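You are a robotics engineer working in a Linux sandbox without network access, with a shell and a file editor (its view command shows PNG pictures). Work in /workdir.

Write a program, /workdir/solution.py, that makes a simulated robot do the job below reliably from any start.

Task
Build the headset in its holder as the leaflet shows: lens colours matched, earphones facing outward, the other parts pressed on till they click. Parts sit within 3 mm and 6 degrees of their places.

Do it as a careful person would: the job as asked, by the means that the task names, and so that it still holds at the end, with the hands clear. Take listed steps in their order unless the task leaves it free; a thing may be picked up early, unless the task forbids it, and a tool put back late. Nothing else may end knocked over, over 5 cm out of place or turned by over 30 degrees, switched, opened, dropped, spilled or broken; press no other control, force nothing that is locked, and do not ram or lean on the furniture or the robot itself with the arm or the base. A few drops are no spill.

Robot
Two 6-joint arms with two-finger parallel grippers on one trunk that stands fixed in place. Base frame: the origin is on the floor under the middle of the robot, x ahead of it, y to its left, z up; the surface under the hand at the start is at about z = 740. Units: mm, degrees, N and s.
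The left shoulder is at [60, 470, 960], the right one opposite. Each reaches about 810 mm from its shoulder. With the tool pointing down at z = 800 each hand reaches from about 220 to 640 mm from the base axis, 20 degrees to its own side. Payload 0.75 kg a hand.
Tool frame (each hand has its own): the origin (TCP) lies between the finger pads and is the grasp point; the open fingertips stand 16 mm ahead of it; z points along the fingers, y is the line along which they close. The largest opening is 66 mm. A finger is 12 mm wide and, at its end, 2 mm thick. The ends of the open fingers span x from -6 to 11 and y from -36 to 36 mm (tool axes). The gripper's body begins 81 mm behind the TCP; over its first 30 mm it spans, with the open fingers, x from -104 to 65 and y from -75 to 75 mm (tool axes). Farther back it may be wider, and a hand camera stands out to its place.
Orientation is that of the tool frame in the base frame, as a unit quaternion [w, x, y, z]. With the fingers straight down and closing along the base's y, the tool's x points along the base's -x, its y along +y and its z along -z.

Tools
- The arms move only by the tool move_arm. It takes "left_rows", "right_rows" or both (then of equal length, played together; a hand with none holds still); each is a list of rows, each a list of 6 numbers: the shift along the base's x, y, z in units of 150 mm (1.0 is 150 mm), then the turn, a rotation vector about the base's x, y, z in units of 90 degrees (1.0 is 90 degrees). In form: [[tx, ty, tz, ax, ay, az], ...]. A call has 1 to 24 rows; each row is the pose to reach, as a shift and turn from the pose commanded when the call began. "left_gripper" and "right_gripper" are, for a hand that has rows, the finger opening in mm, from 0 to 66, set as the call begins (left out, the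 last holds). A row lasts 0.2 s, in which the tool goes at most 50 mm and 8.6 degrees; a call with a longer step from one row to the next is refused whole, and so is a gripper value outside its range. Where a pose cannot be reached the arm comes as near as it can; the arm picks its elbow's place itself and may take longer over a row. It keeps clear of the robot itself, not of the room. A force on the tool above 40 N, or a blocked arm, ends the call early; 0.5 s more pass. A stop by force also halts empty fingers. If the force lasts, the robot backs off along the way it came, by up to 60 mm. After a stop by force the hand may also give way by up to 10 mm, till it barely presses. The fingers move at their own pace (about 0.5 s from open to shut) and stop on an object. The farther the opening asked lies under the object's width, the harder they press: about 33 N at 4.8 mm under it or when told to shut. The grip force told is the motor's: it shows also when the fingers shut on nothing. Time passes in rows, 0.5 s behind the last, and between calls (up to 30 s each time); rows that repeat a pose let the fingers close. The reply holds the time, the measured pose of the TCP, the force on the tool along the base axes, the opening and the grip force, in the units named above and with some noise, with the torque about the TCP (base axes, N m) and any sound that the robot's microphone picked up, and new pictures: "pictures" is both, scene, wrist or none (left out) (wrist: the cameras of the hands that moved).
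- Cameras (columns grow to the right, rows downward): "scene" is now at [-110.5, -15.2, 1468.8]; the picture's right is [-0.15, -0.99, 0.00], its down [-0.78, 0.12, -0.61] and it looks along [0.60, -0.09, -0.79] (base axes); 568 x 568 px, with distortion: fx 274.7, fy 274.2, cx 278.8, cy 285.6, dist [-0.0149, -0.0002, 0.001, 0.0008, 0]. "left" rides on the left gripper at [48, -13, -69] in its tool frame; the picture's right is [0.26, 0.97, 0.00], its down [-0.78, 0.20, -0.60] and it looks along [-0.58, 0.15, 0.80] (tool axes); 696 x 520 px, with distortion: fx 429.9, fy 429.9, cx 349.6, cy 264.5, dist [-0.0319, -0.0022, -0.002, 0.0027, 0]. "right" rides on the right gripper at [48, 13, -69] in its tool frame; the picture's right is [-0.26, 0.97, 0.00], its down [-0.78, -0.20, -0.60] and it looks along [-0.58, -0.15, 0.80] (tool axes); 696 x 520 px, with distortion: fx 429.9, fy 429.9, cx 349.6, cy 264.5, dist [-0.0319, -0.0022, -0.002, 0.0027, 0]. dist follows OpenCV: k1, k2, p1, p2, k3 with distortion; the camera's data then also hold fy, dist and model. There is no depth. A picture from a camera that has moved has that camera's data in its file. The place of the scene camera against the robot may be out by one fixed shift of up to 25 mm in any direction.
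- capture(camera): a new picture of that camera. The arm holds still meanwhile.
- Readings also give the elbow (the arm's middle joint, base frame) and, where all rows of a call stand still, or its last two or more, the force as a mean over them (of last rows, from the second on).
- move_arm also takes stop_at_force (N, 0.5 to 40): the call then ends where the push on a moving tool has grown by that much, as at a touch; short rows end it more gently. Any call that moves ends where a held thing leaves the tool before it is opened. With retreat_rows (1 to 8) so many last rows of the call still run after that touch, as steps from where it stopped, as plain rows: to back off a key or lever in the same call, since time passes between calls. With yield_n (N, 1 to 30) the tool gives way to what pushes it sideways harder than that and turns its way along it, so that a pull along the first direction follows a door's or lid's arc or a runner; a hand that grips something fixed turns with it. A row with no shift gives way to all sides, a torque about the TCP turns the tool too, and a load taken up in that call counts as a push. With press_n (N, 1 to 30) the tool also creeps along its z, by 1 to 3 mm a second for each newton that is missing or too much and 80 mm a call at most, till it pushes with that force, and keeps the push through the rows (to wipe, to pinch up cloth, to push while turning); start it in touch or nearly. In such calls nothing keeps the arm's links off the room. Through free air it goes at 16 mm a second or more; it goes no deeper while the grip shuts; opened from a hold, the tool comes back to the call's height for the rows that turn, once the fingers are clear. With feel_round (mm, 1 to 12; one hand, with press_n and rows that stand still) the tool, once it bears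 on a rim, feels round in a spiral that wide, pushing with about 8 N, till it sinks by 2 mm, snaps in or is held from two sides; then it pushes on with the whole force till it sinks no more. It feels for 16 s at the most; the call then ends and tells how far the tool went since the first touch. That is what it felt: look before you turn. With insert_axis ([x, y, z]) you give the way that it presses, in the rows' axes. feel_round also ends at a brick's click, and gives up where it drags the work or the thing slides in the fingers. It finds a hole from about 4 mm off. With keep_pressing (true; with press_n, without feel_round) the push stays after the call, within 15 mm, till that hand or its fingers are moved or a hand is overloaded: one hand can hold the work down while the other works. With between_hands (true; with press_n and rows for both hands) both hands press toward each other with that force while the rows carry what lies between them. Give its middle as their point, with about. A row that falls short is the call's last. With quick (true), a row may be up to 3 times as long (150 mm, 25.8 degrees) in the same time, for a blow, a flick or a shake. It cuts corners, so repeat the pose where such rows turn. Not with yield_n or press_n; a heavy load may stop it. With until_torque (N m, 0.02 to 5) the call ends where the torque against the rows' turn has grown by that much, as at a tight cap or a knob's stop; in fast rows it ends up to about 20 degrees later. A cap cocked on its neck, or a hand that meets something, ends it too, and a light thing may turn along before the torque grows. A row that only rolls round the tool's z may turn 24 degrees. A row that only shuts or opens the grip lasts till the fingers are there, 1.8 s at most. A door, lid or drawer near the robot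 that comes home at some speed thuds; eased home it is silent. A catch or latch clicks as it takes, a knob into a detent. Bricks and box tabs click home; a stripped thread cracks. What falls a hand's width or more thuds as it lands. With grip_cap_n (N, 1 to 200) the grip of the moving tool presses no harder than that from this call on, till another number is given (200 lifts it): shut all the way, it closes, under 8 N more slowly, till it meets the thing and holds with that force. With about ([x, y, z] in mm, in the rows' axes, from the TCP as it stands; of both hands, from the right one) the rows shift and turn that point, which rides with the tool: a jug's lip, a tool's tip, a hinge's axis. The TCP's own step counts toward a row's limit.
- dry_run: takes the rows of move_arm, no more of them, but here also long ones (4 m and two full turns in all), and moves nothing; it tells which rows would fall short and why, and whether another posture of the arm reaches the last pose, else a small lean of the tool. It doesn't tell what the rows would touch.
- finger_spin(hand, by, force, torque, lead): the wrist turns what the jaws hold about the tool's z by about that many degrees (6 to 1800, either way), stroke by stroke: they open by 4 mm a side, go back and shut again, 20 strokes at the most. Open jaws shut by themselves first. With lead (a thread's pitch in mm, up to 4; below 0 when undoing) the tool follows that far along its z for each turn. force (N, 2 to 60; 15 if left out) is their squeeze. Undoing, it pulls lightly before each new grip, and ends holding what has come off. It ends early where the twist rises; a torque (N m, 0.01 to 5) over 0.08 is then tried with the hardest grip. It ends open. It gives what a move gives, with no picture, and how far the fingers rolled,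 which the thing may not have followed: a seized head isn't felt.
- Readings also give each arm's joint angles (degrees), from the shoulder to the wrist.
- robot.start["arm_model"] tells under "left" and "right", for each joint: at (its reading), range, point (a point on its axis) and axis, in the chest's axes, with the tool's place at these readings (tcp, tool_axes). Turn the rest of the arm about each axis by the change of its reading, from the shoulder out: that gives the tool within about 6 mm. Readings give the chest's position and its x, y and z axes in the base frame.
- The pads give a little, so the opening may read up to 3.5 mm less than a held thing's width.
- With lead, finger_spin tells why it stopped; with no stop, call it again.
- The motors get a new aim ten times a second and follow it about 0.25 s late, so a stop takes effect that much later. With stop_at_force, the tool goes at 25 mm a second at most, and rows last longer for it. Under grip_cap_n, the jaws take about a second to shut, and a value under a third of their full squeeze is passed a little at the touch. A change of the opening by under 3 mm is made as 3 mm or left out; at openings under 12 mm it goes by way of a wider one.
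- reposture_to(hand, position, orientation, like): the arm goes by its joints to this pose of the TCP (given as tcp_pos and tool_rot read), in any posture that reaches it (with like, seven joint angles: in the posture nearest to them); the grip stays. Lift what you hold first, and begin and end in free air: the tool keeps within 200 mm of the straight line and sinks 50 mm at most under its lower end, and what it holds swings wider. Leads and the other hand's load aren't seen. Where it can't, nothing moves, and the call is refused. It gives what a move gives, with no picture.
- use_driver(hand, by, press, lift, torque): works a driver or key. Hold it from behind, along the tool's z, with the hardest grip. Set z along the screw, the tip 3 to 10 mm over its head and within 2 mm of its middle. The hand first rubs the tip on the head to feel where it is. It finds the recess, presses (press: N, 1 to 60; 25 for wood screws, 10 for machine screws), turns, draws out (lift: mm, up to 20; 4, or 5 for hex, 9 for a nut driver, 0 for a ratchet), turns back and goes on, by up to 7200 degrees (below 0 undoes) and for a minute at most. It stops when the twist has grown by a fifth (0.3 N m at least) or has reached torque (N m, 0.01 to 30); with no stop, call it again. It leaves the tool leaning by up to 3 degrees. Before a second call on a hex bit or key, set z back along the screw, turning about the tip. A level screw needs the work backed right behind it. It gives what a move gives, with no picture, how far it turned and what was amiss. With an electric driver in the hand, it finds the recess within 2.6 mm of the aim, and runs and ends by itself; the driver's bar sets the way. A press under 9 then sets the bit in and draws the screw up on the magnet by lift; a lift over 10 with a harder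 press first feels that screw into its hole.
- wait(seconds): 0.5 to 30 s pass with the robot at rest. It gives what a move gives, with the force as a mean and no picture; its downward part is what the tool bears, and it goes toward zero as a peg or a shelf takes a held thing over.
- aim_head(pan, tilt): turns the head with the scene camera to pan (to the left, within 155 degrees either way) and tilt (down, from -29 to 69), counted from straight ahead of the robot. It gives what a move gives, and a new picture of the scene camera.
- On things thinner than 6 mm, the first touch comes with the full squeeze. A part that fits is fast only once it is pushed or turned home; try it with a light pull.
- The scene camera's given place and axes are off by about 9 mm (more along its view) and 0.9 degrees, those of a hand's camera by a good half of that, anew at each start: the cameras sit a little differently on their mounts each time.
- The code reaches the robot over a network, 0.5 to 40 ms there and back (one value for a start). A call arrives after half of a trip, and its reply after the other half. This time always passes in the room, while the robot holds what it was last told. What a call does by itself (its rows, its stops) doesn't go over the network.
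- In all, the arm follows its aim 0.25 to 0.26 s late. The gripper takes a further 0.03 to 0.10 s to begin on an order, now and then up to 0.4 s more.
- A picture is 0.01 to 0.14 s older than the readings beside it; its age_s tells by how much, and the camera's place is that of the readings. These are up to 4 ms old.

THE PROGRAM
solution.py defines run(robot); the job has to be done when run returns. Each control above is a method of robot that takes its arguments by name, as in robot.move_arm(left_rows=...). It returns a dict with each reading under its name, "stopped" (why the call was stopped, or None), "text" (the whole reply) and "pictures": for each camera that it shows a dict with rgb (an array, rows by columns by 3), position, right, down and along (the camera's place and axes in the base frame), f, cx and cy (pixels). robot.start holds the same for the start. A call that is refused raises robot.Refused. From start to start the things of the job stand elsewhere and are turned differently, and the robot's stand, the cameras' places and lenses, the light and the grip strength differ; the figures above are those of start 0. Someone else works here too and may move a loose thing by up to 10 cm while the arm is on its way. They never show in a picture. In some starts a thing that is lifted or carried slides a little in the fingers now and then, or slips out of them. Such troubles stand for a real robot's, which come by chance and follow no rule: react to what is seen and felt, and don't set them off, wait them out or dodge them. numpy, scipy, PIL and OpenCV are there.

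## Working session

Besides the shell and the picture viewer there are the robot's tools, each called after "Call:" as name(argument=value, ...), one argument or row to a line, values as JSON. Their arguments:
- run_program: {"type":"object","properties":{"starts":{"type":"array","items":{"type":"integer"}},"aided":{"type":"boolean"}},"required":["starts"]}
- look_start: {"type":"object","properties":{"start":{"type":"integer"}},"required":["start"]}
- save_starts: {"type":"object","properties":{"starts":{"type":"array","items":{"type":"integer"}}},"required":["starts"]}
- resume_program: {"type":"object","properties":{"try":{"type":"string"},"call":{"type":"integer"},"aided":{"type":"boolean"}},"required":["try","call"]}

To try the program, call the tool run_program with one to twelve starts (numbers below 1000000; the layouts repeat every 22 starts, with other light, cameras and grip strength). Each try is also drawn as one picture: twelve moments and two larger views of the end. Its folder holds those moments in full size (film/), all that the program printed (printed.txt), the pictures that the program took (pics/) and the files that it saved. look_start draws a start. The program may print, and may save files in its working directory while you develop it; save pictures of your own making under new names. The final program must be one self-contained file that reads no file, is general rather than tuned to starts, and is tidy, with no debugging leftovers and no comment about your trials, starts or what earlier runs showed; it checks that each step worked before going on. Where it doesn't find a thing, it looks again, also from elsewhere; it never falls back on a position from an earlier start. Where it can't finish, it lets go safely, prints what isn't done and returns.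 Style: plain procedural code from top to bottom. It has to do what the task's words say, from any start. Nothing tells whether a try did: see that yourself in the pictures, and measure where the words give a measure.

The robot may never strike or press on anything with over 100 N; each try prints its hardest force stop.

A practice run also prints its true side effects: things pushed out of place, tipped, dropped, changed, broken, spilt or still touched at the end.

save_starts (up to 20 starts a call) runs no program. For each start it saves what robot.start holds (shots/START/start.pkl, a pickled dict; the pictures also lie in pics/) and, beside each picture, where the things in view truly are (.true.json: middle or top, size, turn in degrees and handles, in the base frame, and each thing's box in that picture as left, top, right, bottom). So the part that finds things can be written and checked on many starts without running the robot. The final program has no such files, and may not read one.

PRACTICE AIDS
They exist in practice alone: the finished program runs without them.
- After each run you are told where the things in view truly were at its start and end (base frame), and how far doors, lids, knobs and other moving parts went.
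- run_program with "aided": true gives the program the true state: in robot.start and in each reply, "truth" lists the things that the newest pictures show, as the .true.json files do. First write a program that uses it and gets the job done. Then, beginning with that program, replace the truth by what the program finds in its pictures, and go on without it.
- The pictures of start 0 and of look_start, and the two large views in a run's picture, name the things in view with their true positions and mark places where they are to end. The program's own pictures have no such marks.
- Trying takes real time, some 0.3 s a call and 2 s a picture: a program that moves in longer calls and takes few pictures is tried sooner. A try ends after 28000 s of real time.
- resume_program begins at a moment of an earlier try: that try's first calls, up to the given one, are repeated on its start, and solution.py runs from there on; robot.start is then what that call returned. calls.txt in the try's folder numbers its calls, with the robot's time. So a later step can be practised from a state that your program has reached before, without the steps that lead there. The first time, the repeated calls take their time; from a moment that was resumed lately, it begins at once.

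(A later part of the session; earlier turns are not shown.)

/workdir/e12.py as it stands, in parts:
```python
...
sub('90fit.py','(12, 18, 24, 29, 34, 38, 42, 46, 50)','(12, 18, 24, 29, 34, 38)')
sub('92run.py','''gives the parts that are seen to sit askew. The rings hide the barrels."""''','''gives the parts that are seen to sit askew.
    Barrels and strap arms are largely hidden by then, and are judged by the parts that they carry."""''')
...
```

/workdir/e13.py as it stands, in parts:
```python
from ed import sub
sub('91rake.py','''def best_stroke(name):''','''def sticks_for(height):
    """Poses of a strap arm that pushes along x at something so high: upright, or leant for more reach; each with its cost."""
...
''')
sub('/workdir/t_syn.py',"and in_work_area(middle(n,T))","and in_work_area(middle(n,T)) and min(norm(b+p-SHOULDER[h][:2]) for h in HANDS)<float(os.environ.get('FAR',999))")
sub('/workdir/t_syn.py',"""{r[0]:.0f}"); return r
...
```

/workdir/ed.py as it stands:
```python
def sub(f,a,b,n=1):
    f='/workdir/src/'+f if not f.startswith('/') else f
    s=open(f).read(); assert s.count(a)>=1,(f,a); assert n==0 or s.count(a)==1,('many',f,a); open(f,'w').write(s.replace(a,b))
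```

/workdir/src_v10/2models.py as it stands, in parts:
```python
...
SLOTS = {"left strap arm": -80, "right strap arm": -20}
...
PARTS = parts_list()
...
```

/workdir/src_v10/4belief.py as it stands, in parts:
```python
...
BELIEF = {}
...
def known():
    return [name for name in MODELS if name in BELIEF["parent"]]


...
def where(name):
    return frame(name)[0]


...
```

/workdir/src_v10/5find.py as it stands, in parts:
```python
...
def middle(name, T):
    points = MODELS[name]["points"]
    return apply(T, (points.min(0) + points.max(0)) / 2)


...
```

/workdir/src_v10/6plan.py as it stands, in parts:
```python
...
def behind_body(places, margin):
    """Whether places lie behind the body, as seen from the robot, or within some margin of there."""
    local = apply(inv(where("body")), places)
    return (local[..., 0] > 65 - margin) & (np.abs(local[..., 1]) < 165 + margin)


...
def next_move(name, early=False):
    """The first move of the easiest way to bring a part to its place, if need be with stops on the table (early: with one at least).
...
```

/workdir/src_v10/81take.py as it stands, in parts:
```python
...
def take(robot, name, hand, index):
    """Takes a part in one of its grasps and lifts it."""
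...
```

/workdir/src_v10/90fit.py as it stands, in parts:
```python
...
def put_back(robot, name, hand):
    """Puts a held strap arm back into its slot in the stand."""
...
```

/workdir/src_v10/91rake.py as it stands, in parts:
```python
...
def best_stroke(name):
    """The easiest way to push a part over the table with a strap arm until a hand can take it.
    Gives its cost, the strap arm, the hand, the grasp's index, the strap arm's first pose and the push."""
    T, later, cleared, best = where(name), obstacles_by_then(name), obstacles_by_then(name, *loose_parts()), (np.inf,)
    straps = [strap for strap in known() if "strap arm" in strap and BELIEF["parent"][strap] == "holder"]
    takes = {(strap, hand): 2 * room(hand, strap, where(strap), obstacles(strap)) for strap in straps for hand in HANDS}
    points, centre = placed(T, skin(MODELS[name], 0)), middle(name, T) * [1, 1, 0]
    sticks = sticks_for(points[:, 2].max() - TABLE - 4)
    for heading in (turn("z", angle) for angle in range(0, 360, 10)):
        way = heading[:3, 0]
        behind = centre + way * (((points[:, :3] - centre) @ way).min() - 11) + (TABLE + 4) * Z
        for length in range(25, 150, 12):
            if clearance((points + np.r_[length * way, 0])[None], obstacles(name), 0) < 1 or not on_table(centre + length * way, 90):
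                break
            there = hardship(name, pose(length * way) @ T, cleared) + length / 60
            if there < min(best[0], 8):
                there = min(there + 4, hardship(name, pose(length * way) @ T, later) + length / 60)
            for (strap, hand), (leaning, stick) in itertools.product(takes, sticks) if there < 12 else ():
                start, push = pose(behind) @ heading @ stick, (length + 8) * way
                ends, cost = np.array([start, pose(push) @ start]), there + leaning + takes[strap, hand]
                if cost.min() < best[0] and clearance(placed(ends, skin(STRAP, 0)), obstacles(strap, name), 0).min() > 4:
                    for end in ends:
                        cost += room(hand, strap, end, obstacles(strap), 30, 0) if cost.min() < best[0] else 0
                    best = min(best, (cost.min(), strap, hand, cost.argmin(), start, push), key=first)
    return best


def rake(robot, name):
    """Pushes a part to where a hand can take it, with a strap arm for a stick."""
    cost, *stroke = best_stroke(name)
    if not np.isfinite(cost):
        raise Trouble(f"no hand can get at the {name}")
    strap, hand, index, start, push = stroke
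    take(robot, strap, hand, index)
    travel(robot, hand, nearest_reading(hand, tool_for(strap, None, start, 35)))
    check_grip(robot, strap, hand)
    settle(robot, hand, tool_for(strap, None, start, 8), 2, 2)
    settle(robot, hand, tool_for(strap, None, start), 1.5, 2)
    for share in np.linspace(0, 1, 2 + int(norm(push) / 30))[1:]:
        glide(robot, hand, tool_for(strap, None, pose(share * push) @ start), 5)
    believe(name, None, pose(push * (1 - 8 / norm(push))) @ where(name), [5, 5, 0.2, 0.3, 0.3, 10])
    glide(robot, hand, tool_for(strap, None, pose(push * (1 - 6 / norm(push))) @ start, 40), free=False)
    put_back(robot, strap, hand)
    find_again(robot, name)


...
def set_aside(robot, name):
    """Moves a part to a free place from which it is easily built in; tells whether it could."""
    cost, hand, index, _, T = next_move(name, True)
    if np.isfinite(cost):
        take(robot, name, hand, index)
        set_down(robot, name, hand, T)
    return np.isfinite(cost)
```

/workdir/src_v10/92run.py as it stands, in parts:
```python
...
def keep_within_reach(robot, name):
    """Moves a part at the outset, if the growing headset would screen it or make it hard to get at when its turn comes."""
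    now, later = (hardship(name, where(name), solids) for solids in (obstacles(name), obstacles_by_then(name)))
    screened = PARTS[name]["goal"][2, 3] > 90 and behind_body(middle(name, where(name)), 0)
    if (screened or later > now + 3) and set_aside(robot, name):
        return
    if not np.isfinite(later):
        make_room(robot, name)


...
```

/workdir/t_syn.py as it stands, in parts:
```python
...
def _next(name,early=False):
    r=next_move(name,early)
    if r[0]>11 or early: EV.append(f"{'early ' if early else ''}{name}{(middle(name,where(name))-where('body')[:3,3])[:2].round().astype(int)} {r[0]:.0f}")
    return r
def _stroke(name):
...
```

```bash
cd /workdir; cat v/syn_a.txt v/syn_b.txt | wc -l; cat v/syn_a.txt v/syn_b.txt | grep -E "FAIL|TROUBLE|nopoke|Error" | cut -c1-300; cat v/syn_[ab].txt | grep -c RAKE; cat v/syn_[ab].txt | tr '|' '\n' | grep -E " (1[6-9]|[2-9][0-9])( lean.*)?$" | sed -E 's/^[0-9]+ ok [^s]*s //' | cut -c1-60 | tr '\n' ';'
```

```text
149
130 FAIL blue lens ring [547 -15] 157s RAKE blue lens ring[112  69] inf|TROUBLE no hand can get at the blue lens ring|RAKE blue lens ring[112  69] inf|TROUBLE no hand can get at the blue lens ring|RAKE blue lens ring[112  69] inf|TROUBLE no hand can get at the blue lens ring|early strap dial[104 -94
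238 FAIL orange lens ring [547 -15] 196s RAKE orange lens ring[107  56] inf|TROUBLE no hand can get at the orange lens ring|RAKE orange lens ring[107  56] inf|TROUBLE no hand can get at the orange lens ring|RAKE orange lens ring[107  56] inf|TROUBLE no hand can get at the orange lens ring|early righ
119 ok [497  35] 22s early right earphone[132 -78] inf|RAKE right earphone[132 -78] 7 lean 14|nopoke right
181 FAIL blue lens ring [547 -15] 272s RAKE blue lens ring[122 101] inf|TROUBLE no hand can get at the blue lens ring|RAKE blue lens ring[122 101] inf|TROUBLE no hand can get at the blue lens ring|RAKE blue lens ring[122 101] inf|TROUBLE no hand can get at the blue lens ring|nose guard[-108  -42] 13
197 FAIL strap dial [547 -15] 228s early strap dial[135 103] inf|RAKE strap dial[135 103] inf|TROUBLE no hand can get at the strap dial|early strap dial[135 103] inf|RAKE strap dial[135 103] inf|TROUBLE no hand can get at the strap dial|early strap dial[135 103] inf|RAKE strap dial[135 103] inf|TROU
209 FAIL right earphone [547 -15] 29s early right earphone[ 124 -143] inf|early left earphone[  86 -181] 7|nose guard[-115 -124] 12|left strap arm[ -80 -178] 12|right earphone[ 124 -143] inf|RAKE right earphone[ 124 -143] inf|TROUBLE no hand can get at the right earphone|right earphone[ 124 -143] in
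54
RAKE left earphone[125 -16] 11 lean 33;RAKE orange lens ring[141 -15] 10 lean 33;nose guard[ 159 -161] 18;RAKE orange lens ring[106  97] 16 lean 0;RAKE blue lens ring[133  16] 11 lean 33;RAKE orange lens ring[127  62] 10 lean 33;nose guard[  28 -178] 19;nose guard[  53 -291] 16;RAKE orange lens ring[136 -12] 10 lean 33;RAKE strap dial[139 -69] 10 lean 33;RAKE strap dial[135  25] 11 lean 33;RAKE nose guard[129 -16] 15 lean 33;RAKE strap dial[102 -70] 10 lean 33;nose guard[ 114 -118] 16;RAKE nose guard[105  88] 9 lean 29;RAKE orange lens ring[116  76] 9 lean 33;RAKE nose guard[118  31] 22 lean 14;RAKE nose guard[140  50] 19 lean 14;RAKE blue lens barrel[145 136] 10 lean 29;nose guard[ 93 -96] 18;head band[ 119 -209] 16;
```

```bash
cd /workdir; export OMP_NUM_THREADS=1 FAR=745; pkill -f t_syn.py; cat v/syn_a.txt v/syn_b.txt > v/syn_1.txt; grep -c . v/syn_1.txt; grep FAIL v/syn_1.txt | cut -c1-60; cat > e14.py <<'E'
from ed import sub
sub('91rake.py','''    straps = [strap for strap in known() if "strap arm" in strap and BELIEF["parent"][strap] == "holder"]
''','''    straps = [strap for strap in known() if strap in SLOTS and strap != name and BELIEF["parent"][strap] in ("holder", None)]
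''')
sub('91rake.py','''with a strap arm for a stick."""
    cost, *stroke = best_stroke(name)
''','''with a strap arm for a stick.
    If the left hand can't reach the stand, a strap arm is laid out for it."""
    cost, *stroke = best_stroke(name)
    if not np.isfinite(cost) and BELIEF["parent"].get("left strap arm") == "holder" and set_aside(robot, "left strap arm"):
        cost, *stroke = best_stroke(name)
''')
sub('91rake.py','''    take(robot, strap, hand, index)
''','''    give_back = put_back if BELIEF["parent"][strap] else get_rid_of
    take(robot, strap, hand, index)
''')
sub('91rake.py','''    put_back(robot, strap, hand)
''','''    give_back(robot, strap, hand)
''')
sub('92run.py','''    screened = PARTS[name]["goal"][2, 3] > 90 and behind_body(middle(name, where(name)), 0)
    if (screened or later > now + 3) and set_aside(robot, name):
        return
    if not np.isfinite(later):
''','''    late = PARTS[name]["goal"][2, 3] > 90
    if (late and behind_body(middle(name, where(name)), 0) or later > now + 3) and set_aside(robot, name):
        return
    if not np.isfinite(later) or late and not np.isfinite(next_move(name)[0]):
''')
sub('/workdir/t_syn.py','''    if r[0]>11 or early:''','''    if r[0]>11 or early or 'arm' in name and not BELIEF['parent'][name]:''')
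sub('/workdir/t_syn.py','''{r[0]:.0f}")
    return r''','''{r[0]:.0f}"+(f' {r[1]} to {(r[4][:2,3]-where("body")[:2,3]).round()}' if 'arm' in name else ''))
    return r''')
E
python3 e14.py; python3 build.py; (timeout 570 python3 t_syn.py 130 181 209 > v/syn_a.txt 2>&1 &); timeout 570 python3 t_syn.py 238 197 > v/syn_b.txt 2>&1; sleep 20; cat v/syn_[ab].txt | cut -c1-500
```

```text
150
130 FAIL blue lens ring [547 -15] 157s RAKE blue lens ring[1
238 FAIL orange lens ring [547 -15] 196s RAKE orange lens ri
181 FAIL blue lens ring [547 -15] 272s RAKE blue lens ring[1
197 FAIL strap dial [547 -15] 228s early strap dial[135 103]
209 FAIL right earphone [547 -15] 29s early right earphone[ 
130 ok [547 -15] 96s RAKE blue lens ring[112  69] inf|early left strap arm[ -80 -178] 13 right to [-82. -77.]|RAKE blue lens ring[112  69] 16 lean 29|early strap dial[104 -94] inf|RAKE strap dial[104 -94] 6 lean 14|nose guard[-131  -99] 13|left strap arm[-107   15] 5 left to [-547.  102.]
181 ok [547 -15] 138s RAKE blue lens ring[122 101] inf|early left strap arm[ -80 -178] 12 right to [-82. 137.]|RAKE blue lens ring[122 101] 12 lean 0|nose guard[-108  -42] 13|left strap arm[-107  195] 4 left to [-547.  102.]
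209 FAIL right earphone [547 -15] 28s early right earphone[ 124 -143] inf|early left earphone[  86 -181] 7|nose guard[-115 -124] 12|left strap arm[ -80 -178] 12 right to [-105.  -62.]|left strap arm[-167  -45] 5 left to [-547.  102.]|right earphone[ 124 -143] inf|RAKE right earphone[ 124 -143] inf|TROUBLE no hand can get at the right earphone|right earphone[ 124 -143] inf|RAKE right earphone[ 124 -143] inf|TROUBLE no hand can get at the right earphone
238 FAIL orange lens ring [547 -15] 272s RAKE orange lens ring[107  56] inf|early left strap arm[ -80 -178] 12 right to [-137.  139.]|RAKE orange lens ring[107  56] inf|TROUBLE no hand can get at the orange lens ring|RAKE orange lens ring[107  56] inf|TROUBLE no hand can get at the orange lens ring|RAKE orange lens ring[107  56] inf|TROUBLE no hand can get at the orange lens ring|early right earphone[122 -97] inf|RAKE right earphone[122 -97] 7 lean 14|nose guard[-184 -266] 12|orange lens ring[10
197 ok [547 -15] 152s early strap dial[135 103] inf|RAKE strap dial[135 103] inf|early left strap arm[ -80 -178] 13 right to [-122.  150.]|RAKE strap dial[135 103] 12 lean 0|left strap arm[-167  105] 4 left to [-547.  102.]
```

```bash
cd /workdir; ls src; wc -l src/*; cat build.py; cat /tmp/bash_jobs.1000/7fcddf9a43c4/stdout | tail -20
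```

```text
1core.py
2models.py
3arm.py
4belief.py
5find.py
6plan.py
7move.py
80survey.py
81take.py
90fit.py
91rake.py
92run.py
   273 src/1core.py
   150 src/2models.py
    68 src/3arm.py
   240 src/4belief.py
   189 src/5find.py
   236 src/6plan.py
   194 src/7move.py
   122 src/80survey.py
    96 src/81take.py
   204 src/90fit.py
    84 src/91rake.py
   126 src/92run.py
  1982 total
import glob,sys,os
src='\n\n'.join(open(f).read() for f in sorted(glob.glob('/workdir/src/[0-9]*.py')))
if open('/workdir/lib.py').read()!=src:
    open(f'/workdir/lib{os.getpid()}.tmp','w').write(src); os.replace(f'/workdir/lib{os.getpid()}.tmp','/workdir/lib.py')
if __name__=='__main__' and len(sys.argv)>1:
    open('/workdir/solution.py','w').write(src+''.join('\n\n'+open(f).read() for f in sys.argv[1:] if f!='final'))
done
```

```bash
cd /workdir; cat src/1core.py src/2models.py
```

```text
import contextlib
import copy
import functools
import itertools

import cv2
import numpy as np
from scipy.spatial import ConvexHull, cKDTree
from scipy.spatial.transform import Rotation

# ---------------------------------------------------------------- poses


def pose(p=(0, 0, 0), rot=None):
    T = np.eye(4)
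    T[:3, 3] = p
    if rot is not None:
        T[:3, :3] = rot
    return T


def turn(axis, degrees):
    """A pose that only turns about x, y or z."""
    i, j = {"x": (1, 2), "y": (2, 0), "z": (0, 1)}[axis]
    c, s = np.cos(np.radians(degrees)), np.sin(np.radians(degrees))
    T = np.eye(4)
    T[i, i], T[i, j], T[j, i], T[j, j] = c, -s, s, c
    return T


def inv(T):
    return pose(-T[:3, :3].T @ T[:3, 3], T[:3, :3].T)


def apply(T, points):
    return np.asarray(points, float) @ T[:3, :3].T + T[:3, 3]


def nudged(T, d):
    """T shifted by d[:3] (mm) and turned about its own origin by the rotation vector d[3:] (degrees)."""
    return pose(T[:3, 3] + d[:3], cv2.Rodrigues(np.radians(np.asarray(d[3:], float)))[0] @ T[:3, :3])


def between(A, B):
    """The nudge that takes pose A to pose B."""
    return np.r_[B[:3, 3] - A[:3, 3], Rotation.from_matrix(B[:3, :3] @ A[:3, :3].T).as_rotvec(degrees=True)]


def norm(v):
    return np.linalg.norm(v, axis=-1)


def first(entry):
    return entry[0]


# ---------------------------------------------------------------- solid models


def box(x0, x1, y0, y1, z0, z1):
    return np.array([(x, y, z) for x in (x0, x1) for y in (y0, y1) for z in (z0, z1)], float)


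def slab(half_x, half_y, z0, z1, x=0.0, y=0.0):
    return box(x - half_x, x + half_x, y - half_y, y + half_y, z0, z1)


def drum(*levels, y=0.0, sides=32):
    """Points of a round solid, from (radius, z) levels."""
    a = np.arange(sides) * 2 * np.pi / sides
    return np.array([(r * np.cos(t), y + r * np.sin(t), z) for r, z in levels for t in a])


def rounded(half_x, half_y, radius, *levels):
    """Points of a slab with round corners, from (inset, z) levels."""
    return np.array([(sx * (half_x - radius + (radius - inset) * np.cos(t)), sy * (half_y - radius + (radius - inset) * np.sin(t)), z)
                     for inset, z in levels for sx in (-1, 1) for sy in (-1, 1) for t in np.radians([0, 22.5, 45, 67.5, 90])])


def hull(points):
    """Planes (outward normal, offset) and edges (two ends, two face normals) of a convex body."""
    h = ConvexHull(points)
    normal = h.equations[:, :3]
    edges = [(*points[np.delete(h.simplices[i], k)], normal[i], normal[j])
             for i in range(len(normal)) for k, j in enumerate(h.neighbors[i]) if j > i and normal[i] @ normal[j] < 0.9999]
    distinct = np.unique(h.equations.round(3) + 0.0, axis=0, return_index=True)[1]
    return h.equations[distinct], np.array(edges)


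def shape(*solids):
    """A model made of (colour, points) or (colour, points, points of a hole through it) convex solids."""
    made, edges = [], []
    for colour, points, *hole in solids:
        planes, own = hull(points)
        edges.append(own)
        made.append({"colour": np.array(colour, float), "points": points, "planes": planes, "hole": None})
        if hole:
            walls, own = hull(hole[0])
            made[-1]["hole"] = walls[norm(walls[:, None] - planes).min(1) > 0.01]
            edges.append(own)
    return {"solids": made, "edges": np.concatenate(edges), "points": np.vstack([s["points"] for s in made])}


# ---------------------------------------------------------------- pictures


def prepare(picture):
    """A picture freed of distortion, in brightness and two colour-difference channels."""
    K = np.array([[picture["f"], 0, picture["cx"]], [0, picture["fy"], picture["cy"]], [0, 0, 1]])
    height, width = picture["rgb"].shape[:2]
    maps = cv2.initUndistortRectifyMap(K, np.array(picture["dist"], float), None, K, (width, height), cv2.CV_32FC1)
    rgb = cv2.remap(picture["rgb"].astype(np.float32), *maps, cv2.INTER_LINEAR, borderMode=cv2.BORDER_REPLICATE)
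    told = pose(picture["position"], Rotation.from_matrix(np.c_[picture["right"], picture["down"], picture["along"]]).as_matrix())
    return {"rgb": rgb, "ycc": cv2.GaussianBlur(rgb @ CHANNELS.T, (0, 0), 0.7), "f": K[[0, 1], [0, 1]], "c": K[:2, 2],
            "size": np.array([width, height]), "told": told}


CHANNELS = np.array([[0.33, 0.34, 0.33], [0.8, 0, -0.8], [-0.6, 1.2, -0.6]], np.float32)
WOOD = np.array([185.0, 155.0, 95.0])


def project(view, points):
    return points[..., :2] / np.maximum(points[..., 2:], 1e-3) * view["f"] + view["c"]


def rays(view, pixels):
    return np.concatenate([(pixels - view["c"]) / view["f"], np.ones(pixels.shape[:-1] + (1,))], -1)


def sample(image, pixels):
    """An image's values at rows of pixels."""
    if not pixels.size:
        return np.zeros(pixels.shape[:2] + image.shape[2:], np.float32)
    return cv2.remap(image, pixels.astype(np.float32), None, cv2.INTER_LINEAR, borderMode=cv2.BORDER_REPLICATE)


def crossing(planes, origin, directions):
    """Depths at which rays enter and leave a convex body, and the faces there."""
    along = directions @ planes[:, :3].T
    depth = -(planes[:, :3] @ origin + planes[:, 3]) / np.where(np.abs(along) < 1e-9, 1e-9, along)
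    entering, leaving = np.where(along <= -1e-9, depth, -np.inf), np.where(along > -1e-9, depth, np.inf)
    return entering.max(1), leaving.min(1), entering.argmax(1), leaving.argmin(1)


def cast(view, scene, up, pixels):
    """Depth, index in the scene and expected colour at some pixels; the scene lists (model, pose in the camera)."""
    directions = rays(view, pixels)
    depth, owner, colour = np.full(len(pixels), 1e4), np.full(len(pixels), -1), np.tile(WOOD, (len(pixels), 1))
    for index, (model, T) in enumerate(scene):
        origin, own_up = inv(T)[:3, 3], up @ T[:3, :3]
        near = covered(view, apply(T, model["points"]), pixels, np.arange(len(pixels)))
        for solid in model["solids"] if len(near) else ():
            at = covered(view, apply(T, solid["points"]), pixels, near)
            if not len(at):
                continue
            d = directions[at] @ T[:3, :3]
            enter, leave, face, _ = crossing(solid["planes"], origin, d)
            light = 0.72 + 0.28 * (solid["planes"][face, :3] @ own_up)
            if solid["hole"] is not None:
                hole_in, hole_out, _, face = crossing(solid["hole"], origin, d)
                hollow = (hole_in <= enter) & (enter < hole_out)
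                enter = np.where(hollow, hole_out, enter)
                light = np.where(hollow, 0.55 - 0.2 * (solid["hole"][face, :3] @ own_up), light)
            hit = (enter < leave) & (enter > 1) & (enter < depth[at])
            depth[at[hit]], owner[at[hit]], colour[at[hit]] = enter[hit], index, light[hit, None] * solid["colour"]
    return depth, owner, colour


def covered(view, points, pixels, among):
    """Those of the pixels that lie in the box round the picture of some points."""
    if points[:, 2].max() < 1:
        return among[:0]
    if points[:, 2].min() < 1:
        return among
    corners, p = project(view, points), pixels[among]
    low, high = corners.min(0), corners.max(0)
    return among[(p[:, 0] >= low[0]) & (p[:, 0] <= high[0]) & (p[:, 1] >= low[1]) & (p[:, 1] <= high[1])]


def outline(view, scene, up, wanted, spacing=7.0):
    """Points on the visible edges of the wanted scene members, each with the colour steps expected across it."""
    found = []
    for index in wanted:
        model, T = scene[index]
        a, b, n1, n2 = model["edges"].transpose(1, 0, 2)
        sight = a - inv(T)[:3, 3]
        shown = ((n1 * n2).sum(1) < 0.75) | ((n1 * sight).sum(1) * (n2 * sight).sum(1) < 0)
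        a, b = a[shown], b[shown]
        distance = np.maximum(np.minimum(apply(T, a)[:, 2], apply(T, b)[:, 2]), 50)
        ends = np.cumsum(norm(b - a) * view["f"][0] / distance / spacing)
        marks = np.arange(0.5, ends[-1])
        edge = np.searchsorted(ends, marks)
        starts = np.r_[0, ends[:-1]]
        points = a[edge] + (b - a)[edge] * ((marks - starts[edge]) / (ends - starts)[edge])[:, None]
        seen = apply(T, points)
        pixels = project(view, seen)
        step = project(view, seen + ((b - a) / norm(b - a)[:, None])[edge] @ T[:3, :3].T * 0.1) - pixels
        good = (seen[:, 2] > 15) & (pixels > 8).all(1) & (pixels < view["size"] - 9).all(1) & (norm(step) * seen[:, 2] > 0.03 * view["f"][0])
        normal = step[:, ::-1] * [1, -1] / (norm(step)[:, None] + 1e-9)
        found.append(np.c_[np.full(len(points), index), points, pixels, normal, seen[:, 2]][good])
    found = np.vstack(found)
    found = found[cast(view, scene, up, found[:, 4:6])[0] > found[:, 8] - 0.7]
    across = found[:, None, 4:6] + found[:, None, 6:8] * np.arange(-4.5, 5)[:, None]
    depth, owner, colour = cast(view, scene, up, across.reshape(-1, 2))
    behind = sample(view["ycc"], found[:, None, 4:6] + found[:, None, 6:8] * np.repeat([-7, 7], 5)[:, None])
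    colour = np.where(owner.reshape(-1, 10, 1) < 0, behind, colour.reshape(-1, 10, 3) @ CHANNELS.T)
    steps = np.diff(colour, axis=1)
    hidden = ((owner.reshape(-1, 10) != found[:, :1]) & (depth.reshape(-1, 10) < found[:, 8:] - 3)).any(1)
    keep = (norm(steps[:, 4]) > 7) & (norm(steps[:, 4]) > 0.3 * norm(steps).max(1)) & ~hidden
    found, steps, colour, owner = found[keep], steps[keep], colour[keep], owner.reshape(-1, 10)[keep]
    # Between two colours of like brightness, the light decides which is the darker: there brightness counts for little,
    # but before a background of about the same hue it is all there is, and a step either way will do.
    contrast, hue_step = np.abs(np.log(colour[:, 5, 0] / colour[:, 4, 0])), norm(steps[:, 4, 1:])
    either_way = (owner[:, 4:6] < 0).any(1) & (contrast < 0.5) & (hue_step < 45)
    steps[either_way] = np.outer(np.arange(9) == 4, [25, 0, 0])
    gain = np.ones((len(found), 3))
    gain[:, 0] = np.where(either_way, 1, np.clip(np.maximum(contrast / 0.8, 1.5 - hue_step / 30), 0.25, 1))
    blur = np.exp(-0.5 * ((np.arange(9)[:, None] - np.arange(9)) / 1.15) ** 2) / 2.88
    return {"owner": found[:, 0].astype(int), "points": found[:, 1:4], "pixels": found[:, 4:6], "normal": found[:, 6:8], "gain": gain,
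            "either way": either_way, "steps": np.einsum("jk,nkc->njc", blur, steps) * PROFILE[:, None] * gain[:, None]}


PROFILE = np.exp(-0.5 * (np.arange(-4, 5) / 3.0) ** 2)


def edge_matches(view, edges, reach):
    """For each outline point the three best shifts along its normal (pixels), and how alike the picture is there."""
    tangent = edges["normal"][:, ::-1] * [1, -1]
    line = edges["pixels"][:, None] + edges["normal"][:, None] * np.arange(-reach - 5.5, reach + 6)[:, None]
    colour = sum(sample(view["ycc"], line + tangent[:, None] * k) for k in (-2, 0, 2)) / 3 * edges["gain"][:, None]
    windows = np.lib.stride_tricks.sliding_window_view(np.diff(colour, axis=1), 9, axis=1) * PROFILE
    expected = np.sqrt((edges["steps"] ** 2).sum((1, 2)))[:, None]
    response = np.einsum("nsck,nkc->ns", windows, edges["steps"]) / expected
    response = np.where(edges["either way"][:, None], np.abs(response), response)
    alike = response / np.sqrt((windows ** 2).sum((2, 3)) + (0.2 * expected) ** 2 + 2)
    left, middle, right = response[:, :-2], response[:, 1:-1], response[:, 2:]
    peak = np.where((middle > left) & (middle >= right), np.maximum(alike[:, 1:-1], 0), 0)
    shift = np.arange(-reach, reach + 1) + np.clip(0.5 * (right - left) / np.maximum(2 * middle - left - right, 1e-6), -1, 1)
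    best = np.argsort(-peak, axis=1)[:, :3]
    return np.take_along_axis(shift, best, 1), np.take_along_axis(peak, best, 1)


def pull(shifts, alike, predicted, spread):
    """The shift that each point asks for, given the predicted one, and the trust in it."""
    weight = alike ** 3 * np.exp(-0.5 * ((shifts - predicted[:, None]) / spread) ** 2)
    total = weight.sum(1)
    return (weight * shifts).sum(1) / (total + 1e-9), total / (total + 0.12)


def pixel_slopes(view, T, points, normal):
    """Change of each point's place along its normal (pixels) with a nudge of its model's pose in the camera."""
    seen = apply(T, points)
    g = normal * view["f"] / seen[:, 2:]
    g = np.c_[g, -(g * seen[:, :2]).sum(1) / seen[:, 2]]
    return np.c_[g, np.radians(np.cross(seen - T[:3, 3], g))]


def best_shift(view, edges, reach, stride=2):
    """The shift of a whole outline (pixels) at which the picture is most like it, and how alike."""
    if stride not in view:
        smooth = cv2.GaussianBlur(view["ycc"], (0, 0), 0.8 * stride)[::stride, ::stride]
        slope = np.concatenate([np.gradient(smooth, axis=1), np.gradient(smooth, axis=0)], 2)
        view[stride] = slope / np.sqrt((slope ** 2).sum(2, keepdims=True) + 6.0 ** 2)
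    n = int(reach / stride)
    step = edges["steps"][:, 2:7].sum(1)
    step /= np.sqrt((step ** 2).sum(1, keepdims=True) + 12.0 ** 2)
    wanted = np.c_[step * edges["normal"][:, :1], step * edges["normal"][:, 1:]].astype(np.float32)
    corner = np.round(edges["pixels"] / stride).astype(int)
    low, high = corner.min(0), corner.max(0) + 1
    field = np.pad(view[stride], ((n, n + 1), (n, n + 1), (0, 0)))[low[1]:high[1] + 2 * n, low[0]:high[0] + 2 * n]
    score = sum(field[y:y + 2 * n + 1, x:x + 2 * n + 1] @ w for (x, y), w in zip(corner - low, wanted)) / norm(wanted).sum()
    y, x = np.unravel_index(score.argmax(), score.shape)
    return np.array([x - n, y - n], float) * stride, score[y, x]
# ---------------------------------------------------------------- the things (mm, origin under the middle)

TABLE = 740.0
WHITE, GREY, DARK, BLACK = (205, 203, 197), (112, 110, 110), (50, 48, 47), (36, 34, 33)
BLUE, ORANGE, TEAL, FINGER_BLACK = (45, 75, 135), (205, 95, 22), (55, 85, 110), (11, 11, 11)
X, Y, Z = np.eye(3)
SLOTS = {"left strap arm": -80, "right strap arm": -20}


def body_model():
    solids = [(WHITE, rounded(51, 98.1, 12, (0, 8), (0, 43.6), (0.45, 44.65), (1.5, 45.1))),
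              (DARK, rounded(45.1, 73, 6.3, (0, 44), (0, 47.6))),
              (WHITE, slab(48.6, 77.2, 45.1, 52.3), slab(46.5, 74.5, 45.1, 52.3)),
              ((80, 80, 82), slab(9.1, 13.15, 47.6, 53.3, x=-34), slab(7.5, 11.5, 47.6, 53.3, x=-34))]
    for side, colour in ((1, BLUE), (-1, ORANGE)):
        solids.append((colour, *(drum((r, 47.6), (r, 54.35), y=32 * side) + 3 * X for r in (23.9, 21.5))))
        solids.append((WHITE, slab(15.25, 6.3, 45.1, 65.1, y=87.1 * side), slab(12.5, 3.5, 45.1, 65.1, y=87.1 * side)))
    return shape(*solids)


def holder_model():
    slots = [(TEAL, slab(7.9, 16.7, 3.3, 20.9, x, -178), slab(3.5, 12.5, 3.3, 20.9, x, -178)) for x in SLOTS.values()]
    return shape((TEAL, slab(62, 109, 0, 22.2), slab(51.8, 99.1, 0, 22.2)), (TEAL, slab(62.85, 109.9, 0, 7.1)),
                 (TEAL, slab(50, 22, 0, 3.3, -50, -178)), *slots)


def barrel_model(colour):
    return shape((BLACK, drum((20.9, 0), (20.9, 20))), (colour, drum((21, 7.8), (21, 17.2))),
                 (DARK, drum((18.15, 20), (18.15, 25.3))), ((32, 37, 50), drum((14.6, 24.3), (14.6, 25.4))))


def ring_model(colour):
    return shape((colour, drum((23.07, 0), (23.07, 10.1)), drum((19.3, 0), (19.3, 10.1))))


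def cushion_model(squash=np.eye(4)):
    walls = [(73.8, 5.9, 0, 40), (5.9, 45.9, -67.9, 0), (5.9, 45.9, 67.9, 0), (25.8, 5.9, -48, -40), (25.8, 5.9, 48, -40)]
    pads = [rounded(a, b, 5, (1, 24.8), (0, 27.8), (0, 32.6), (1.3, 35.5), (4.2, 36.8)) + [x, y, 0] for a, b, x, y in walls]
    return shape(*[(BLACK, apply(squash, slab(a, b, 0, 24.8, x, y))) for a, b, x, y in walls], *[((62, 61, 62), apply(squash, pad)) for pad in pads])


def band_model():
    def arc(wide, high, half, angles):
        return np.array([(wide * np.cos(t), y, 19.8 + high * np.sin(t)) for t in np.radians(angles) for y in (-half, half)])

    whole, pad = np.linspace(0, 180, 25), np.linspace(30.5, 149.5, 9)
    return shape(*[(WHITE, slab(6.3, 15.1, 0, 20.7, x), slab(3.5, 12.5, 0, 16, x)) for x in (-87.1, 87.1)],
                 (WHITE, arc(92, 46.1, 14.75, whole), arc(84.3, 39, 14.75, whole)),
                 *[((58, 56, 56), np.vstack([arc(84.3, 39, 19.2, pad[k:k + 2]), arc(76.2, 29.7, 19.2, pad[k:k + 2])])) for k in range(8)],
                 (WHITE, rounded(39, 22.5, 4, (3.9, 58), (2, 58.5), (0.5, 60), (0, 62), (0, 73.8), (0.5, 75.8), (2, 77.3), (3.9, 77.8))), (GREY, drum((4.9, 77.8), (4.9, 85.8), sides=12)))


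def finger_solids():
    wedge = np.array([(x, y, 15.4) for x in (-0.46, 9.53) for y in (-0.34, 0.93)] + [(x, y, -38.8) for x in (-19.6, 20.6) for y in (4.8, 24)])
    knuckle = [(18.8 + 9.4 * np.cos(t), -49.4 + 9.4 * np.sin(t)) for t in np.radians(np.arange(-30, 130, 15))]
    return wedge, np.array([(x, 1.13 - 0.0954 * z + y, z) for x, z in knuckle + [(-15.8, -28), (-24, -50), (-18, -70), (8.3, -70)] for y in (0, 18.65)])


BODY, HOLDER = body_model(), holder_model()
TABLE_TOP = shape((WOOD, box(-252, 450, -600, 362, -20, -3)))
LEAFLET_LEAN = turn("y", 30)
LEAFLET = shape(((215, 212, 196), apply(LEAFLET_LEAN, box(0, 4, -210, 210, 2, 306))))
NOSE = shape((GREY, slab(10.85, 6.6, 0, 11.2)), (GREY, np.vstack([slab(10.85, 6.6, 11.2, 11.3), slab(5.55, 6.15, 23.4, 23.5)])))
STRAP = shape(((170, 168, 165), rounded(2.95, 11.9, 1.4, (0, 0), (0, 126.5), (0.4, 127.5), (1.3, 127.9))), (GREY, slab(5.8, 14.85, 46, 48.85)))
EARPHONE = shape((BLACK, slab(6.15, 15.05, 0, 35.5), slab(3.6, 12.6, 0, 35.5)),
                 (BLACK, rounded(18, 16.9, 9.35, (0, 6.15), (0, 15.5), (2, 17.5))[:, ::-1] + 17.9 * Z))
DIAL = shape((GREY, drum((16.95, 0), (16.95, 11.75), (16.75, 12.5), (16.2, 13.05), (15.45, 13.25))))
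FINGER = finger_solids()
PALM = shape((FINGER_BLACK, box(-22, 28, -75, 75, -111, -72)), (FINGER_BLACK, box(28, 65, -32, 32, -111, -58)),
             (FINGER_BLACK, box(-104, -22, -23, 23, -135, -92)), (FINGER_BLACK, box(-30, 30, -30, 30, -225, -111)))
FOREARM_MODEL = shape((FINGER_BLACK, box(-30, 30, -35, 35, -300, 25)))
PAD = np.array([4.5, 0, 12.4])


def grasps(*pinches):
    """Tool poses in a part's frame, with widths and costs, from (point, closing axis, width, cost) pinches."""
    poses, rest = [], []
    for point, axis, width, cost in pinches:
        ahead = np.cross(axis, X if abs(axis[2]) > 0.9 else Z)
        for y in (axis, -axis):
            for angle in np.arange(0, 360, 7.5):
                poses.append(pose(point, np.c_[np.cross(y, ahead), y, ahead]) @ turn("y", angle) @ pose(-PAD))
                rest.append((width, cost))
    return np.array(poses), *np.array(rest).T


def round_grasps(width, *heights):
    return grasps(*[(z * Z, turn("z", a)[:3, 0], width, cost) for z, cost in heights for a in range(0, 180, 15)])


def standing(model, T):
    """A pose turned as T, in which a model's lowest point is at height zero."""
    return pose(-(model["points"] @ T[2, :3]).min() * Z, T[:3, :3])


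def part(model, goal, turns, held_by, depth, mouth, rests, press):
    """goal: its pose on the body; turns: in how many turns it fits there; depth: how far it goes in;
    mouth: the half sizes of its joint along the body's x and y, below zero where it goes over a peg;
    rests: the ways it can lie on the table, the usual one first, each with the risk of setting it down so; press: where to push it home."""
    flat = [(turn("z", 360 * k / turns) @ held_by[0]).reshape(-1, 16) for k in range(turns)]
    return {"model": model, "goal": goal, "round": turns > 2, "twins": cKDTree(flat[0]).query(flat)[1],
            "grasps": held_by[0], "widths": held_by[1], "costs": held_by[2], "depth": depth,
            "mouth": np.array(mouth, float), "press": np.array(press, float),
            "rests": [(standing(model, rest), risk) for rest, risk in rests]}


def parts_list():
    """The parts in the leaflet's order."""
    upright, on_side, upside_down, quarter, never = np.eye(4), turn("x", 90), turn("x", 180), turn("z", 90), np.inf
    parts = {"nose guard": part(
        NOSE, pose([-34, 0, 48]) @ quarter, 2,
        grasps((13 * Z, Y, 14, 0), *[((0, y, z), X, 22, 0.5) for y in (-1.5, 1.5) for z in (8, 12)],
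               *[((0, y, 12), Z, 24, 1.5) for y in (-1.5, 1.5)]),
        6, (7, 11), [(on_side, 2), (upright, 2), (turn("y", 90), never), (turn("y", 113), never)], [(0, 0, 24)])}
    colours = (("blue", BLUE, 32), ("orange", ORANGE, -32))
    for name, colour, y in colours:
        parts[f"{name} lens barrel"] = part(barrel_model(colour), pose([3, y, 48]), 24, round_grasps(42, (15, 0)),
                                            7, (21, 21), [(upright, 2), (on_side, 8), (upside_down, never)], [(0, 0, 26)])
    for name, colour, y in colours:
        parts[f"{name} lens ring"] = part(ring_model(colour), pose([3, y, 68]), 24, round_grasps(46, (5.5, 0), (7.5, 0.2)),
                                          6, (-18.5, -18.5), [(upright, 2)], [(21, 0, 11)])
    parts["face cushion"] = part(
        cushion_model(), pose([0, 0, 48]) @ turn("z", -90), 1,
        grasps(*[((x, 40, 24), Y, 12, abs(x) / 60) for x in (-30, 0, 30)], *[((x, y, 24), X, 12, 1) for x in (-68, 68) for y in (-12, 12)],
               *[((x, -40, 24), Y, 12, 1.5) for x in (-40, 40)]),
        5, (46, 74), [(upright, 2), (upside_down, never)], [(-68, 0, 38), (68, 0, 38)])
    sides = (("left", 1), ("right", -1))
    for name, side in sides:
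        parts[f"{name} strap arm"] = part(
            STRAP, pose([0, 87 * side, 48]) @ quarter, 2,
            grasps(*[(z * Z, axis, width, z / 150 + cost) for z in (70, 90) for axis, width, cost in ((X, 6, 0), (Y, 24, 0.3))]),
            18, (12, 3), [(turn("y", 92.2), 3), (turn("y", 86.3), never)], [(0, 0, 128)])
    for name, side in sides:
        parts[f"{name} earphone"] = part(
            EARPHONE, pose([0, 87 * side, 97.5]) @ turn("z", 90 * side), 1,
            grasps(((6, 0, 20), X, 24, 0), ((10, 0, 20), Y, 34, 0.3)),
            78.5, (-12, -3), [(upright, 2), (turn("y", 90), 4), (turn("y", -90), 4), (on_side, 4), (turn("x", -90), 4)], [])
    parts["head band"] = part(
        band_model(), pose([0, 0, 160]) @ quarter, 2,
        grasps(*[((0, y, 63.5), Z, 28.5, 0) for y in (-12, 12)], (66 * Z, Y, 45, 0),
               *[((x, y, 12), X, 12.6, 4) for x in (-87, 87) for y in (-3, 3)]),
        16, (-12, -90), [(turn("x", 83), 2), (upright, 2)], [(16, 0, 78)])
    parts["strap dial"] = part(DIAL, pose([0, 0, 238]), 24, round_grasps(34, (6.5, 0), (8.5, 0.2)), 8, (-5, -5), [(upright, 2)], [(0, 0, 14)])
    return parts


PARTS = parts_list()
CLICKING = [name for name, p in PARTS.items() if len(p["press"])]
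SMALL = [name for name, p in PARTS.items() if np.ptp(p["model"]["points"], axis=0).max() < 40]
MODELS = {"body": BODY, "holder": HOLDER, "leaflet": LEAFLET, **{name: p["model"] for name, p in PARTS.items()}}
```

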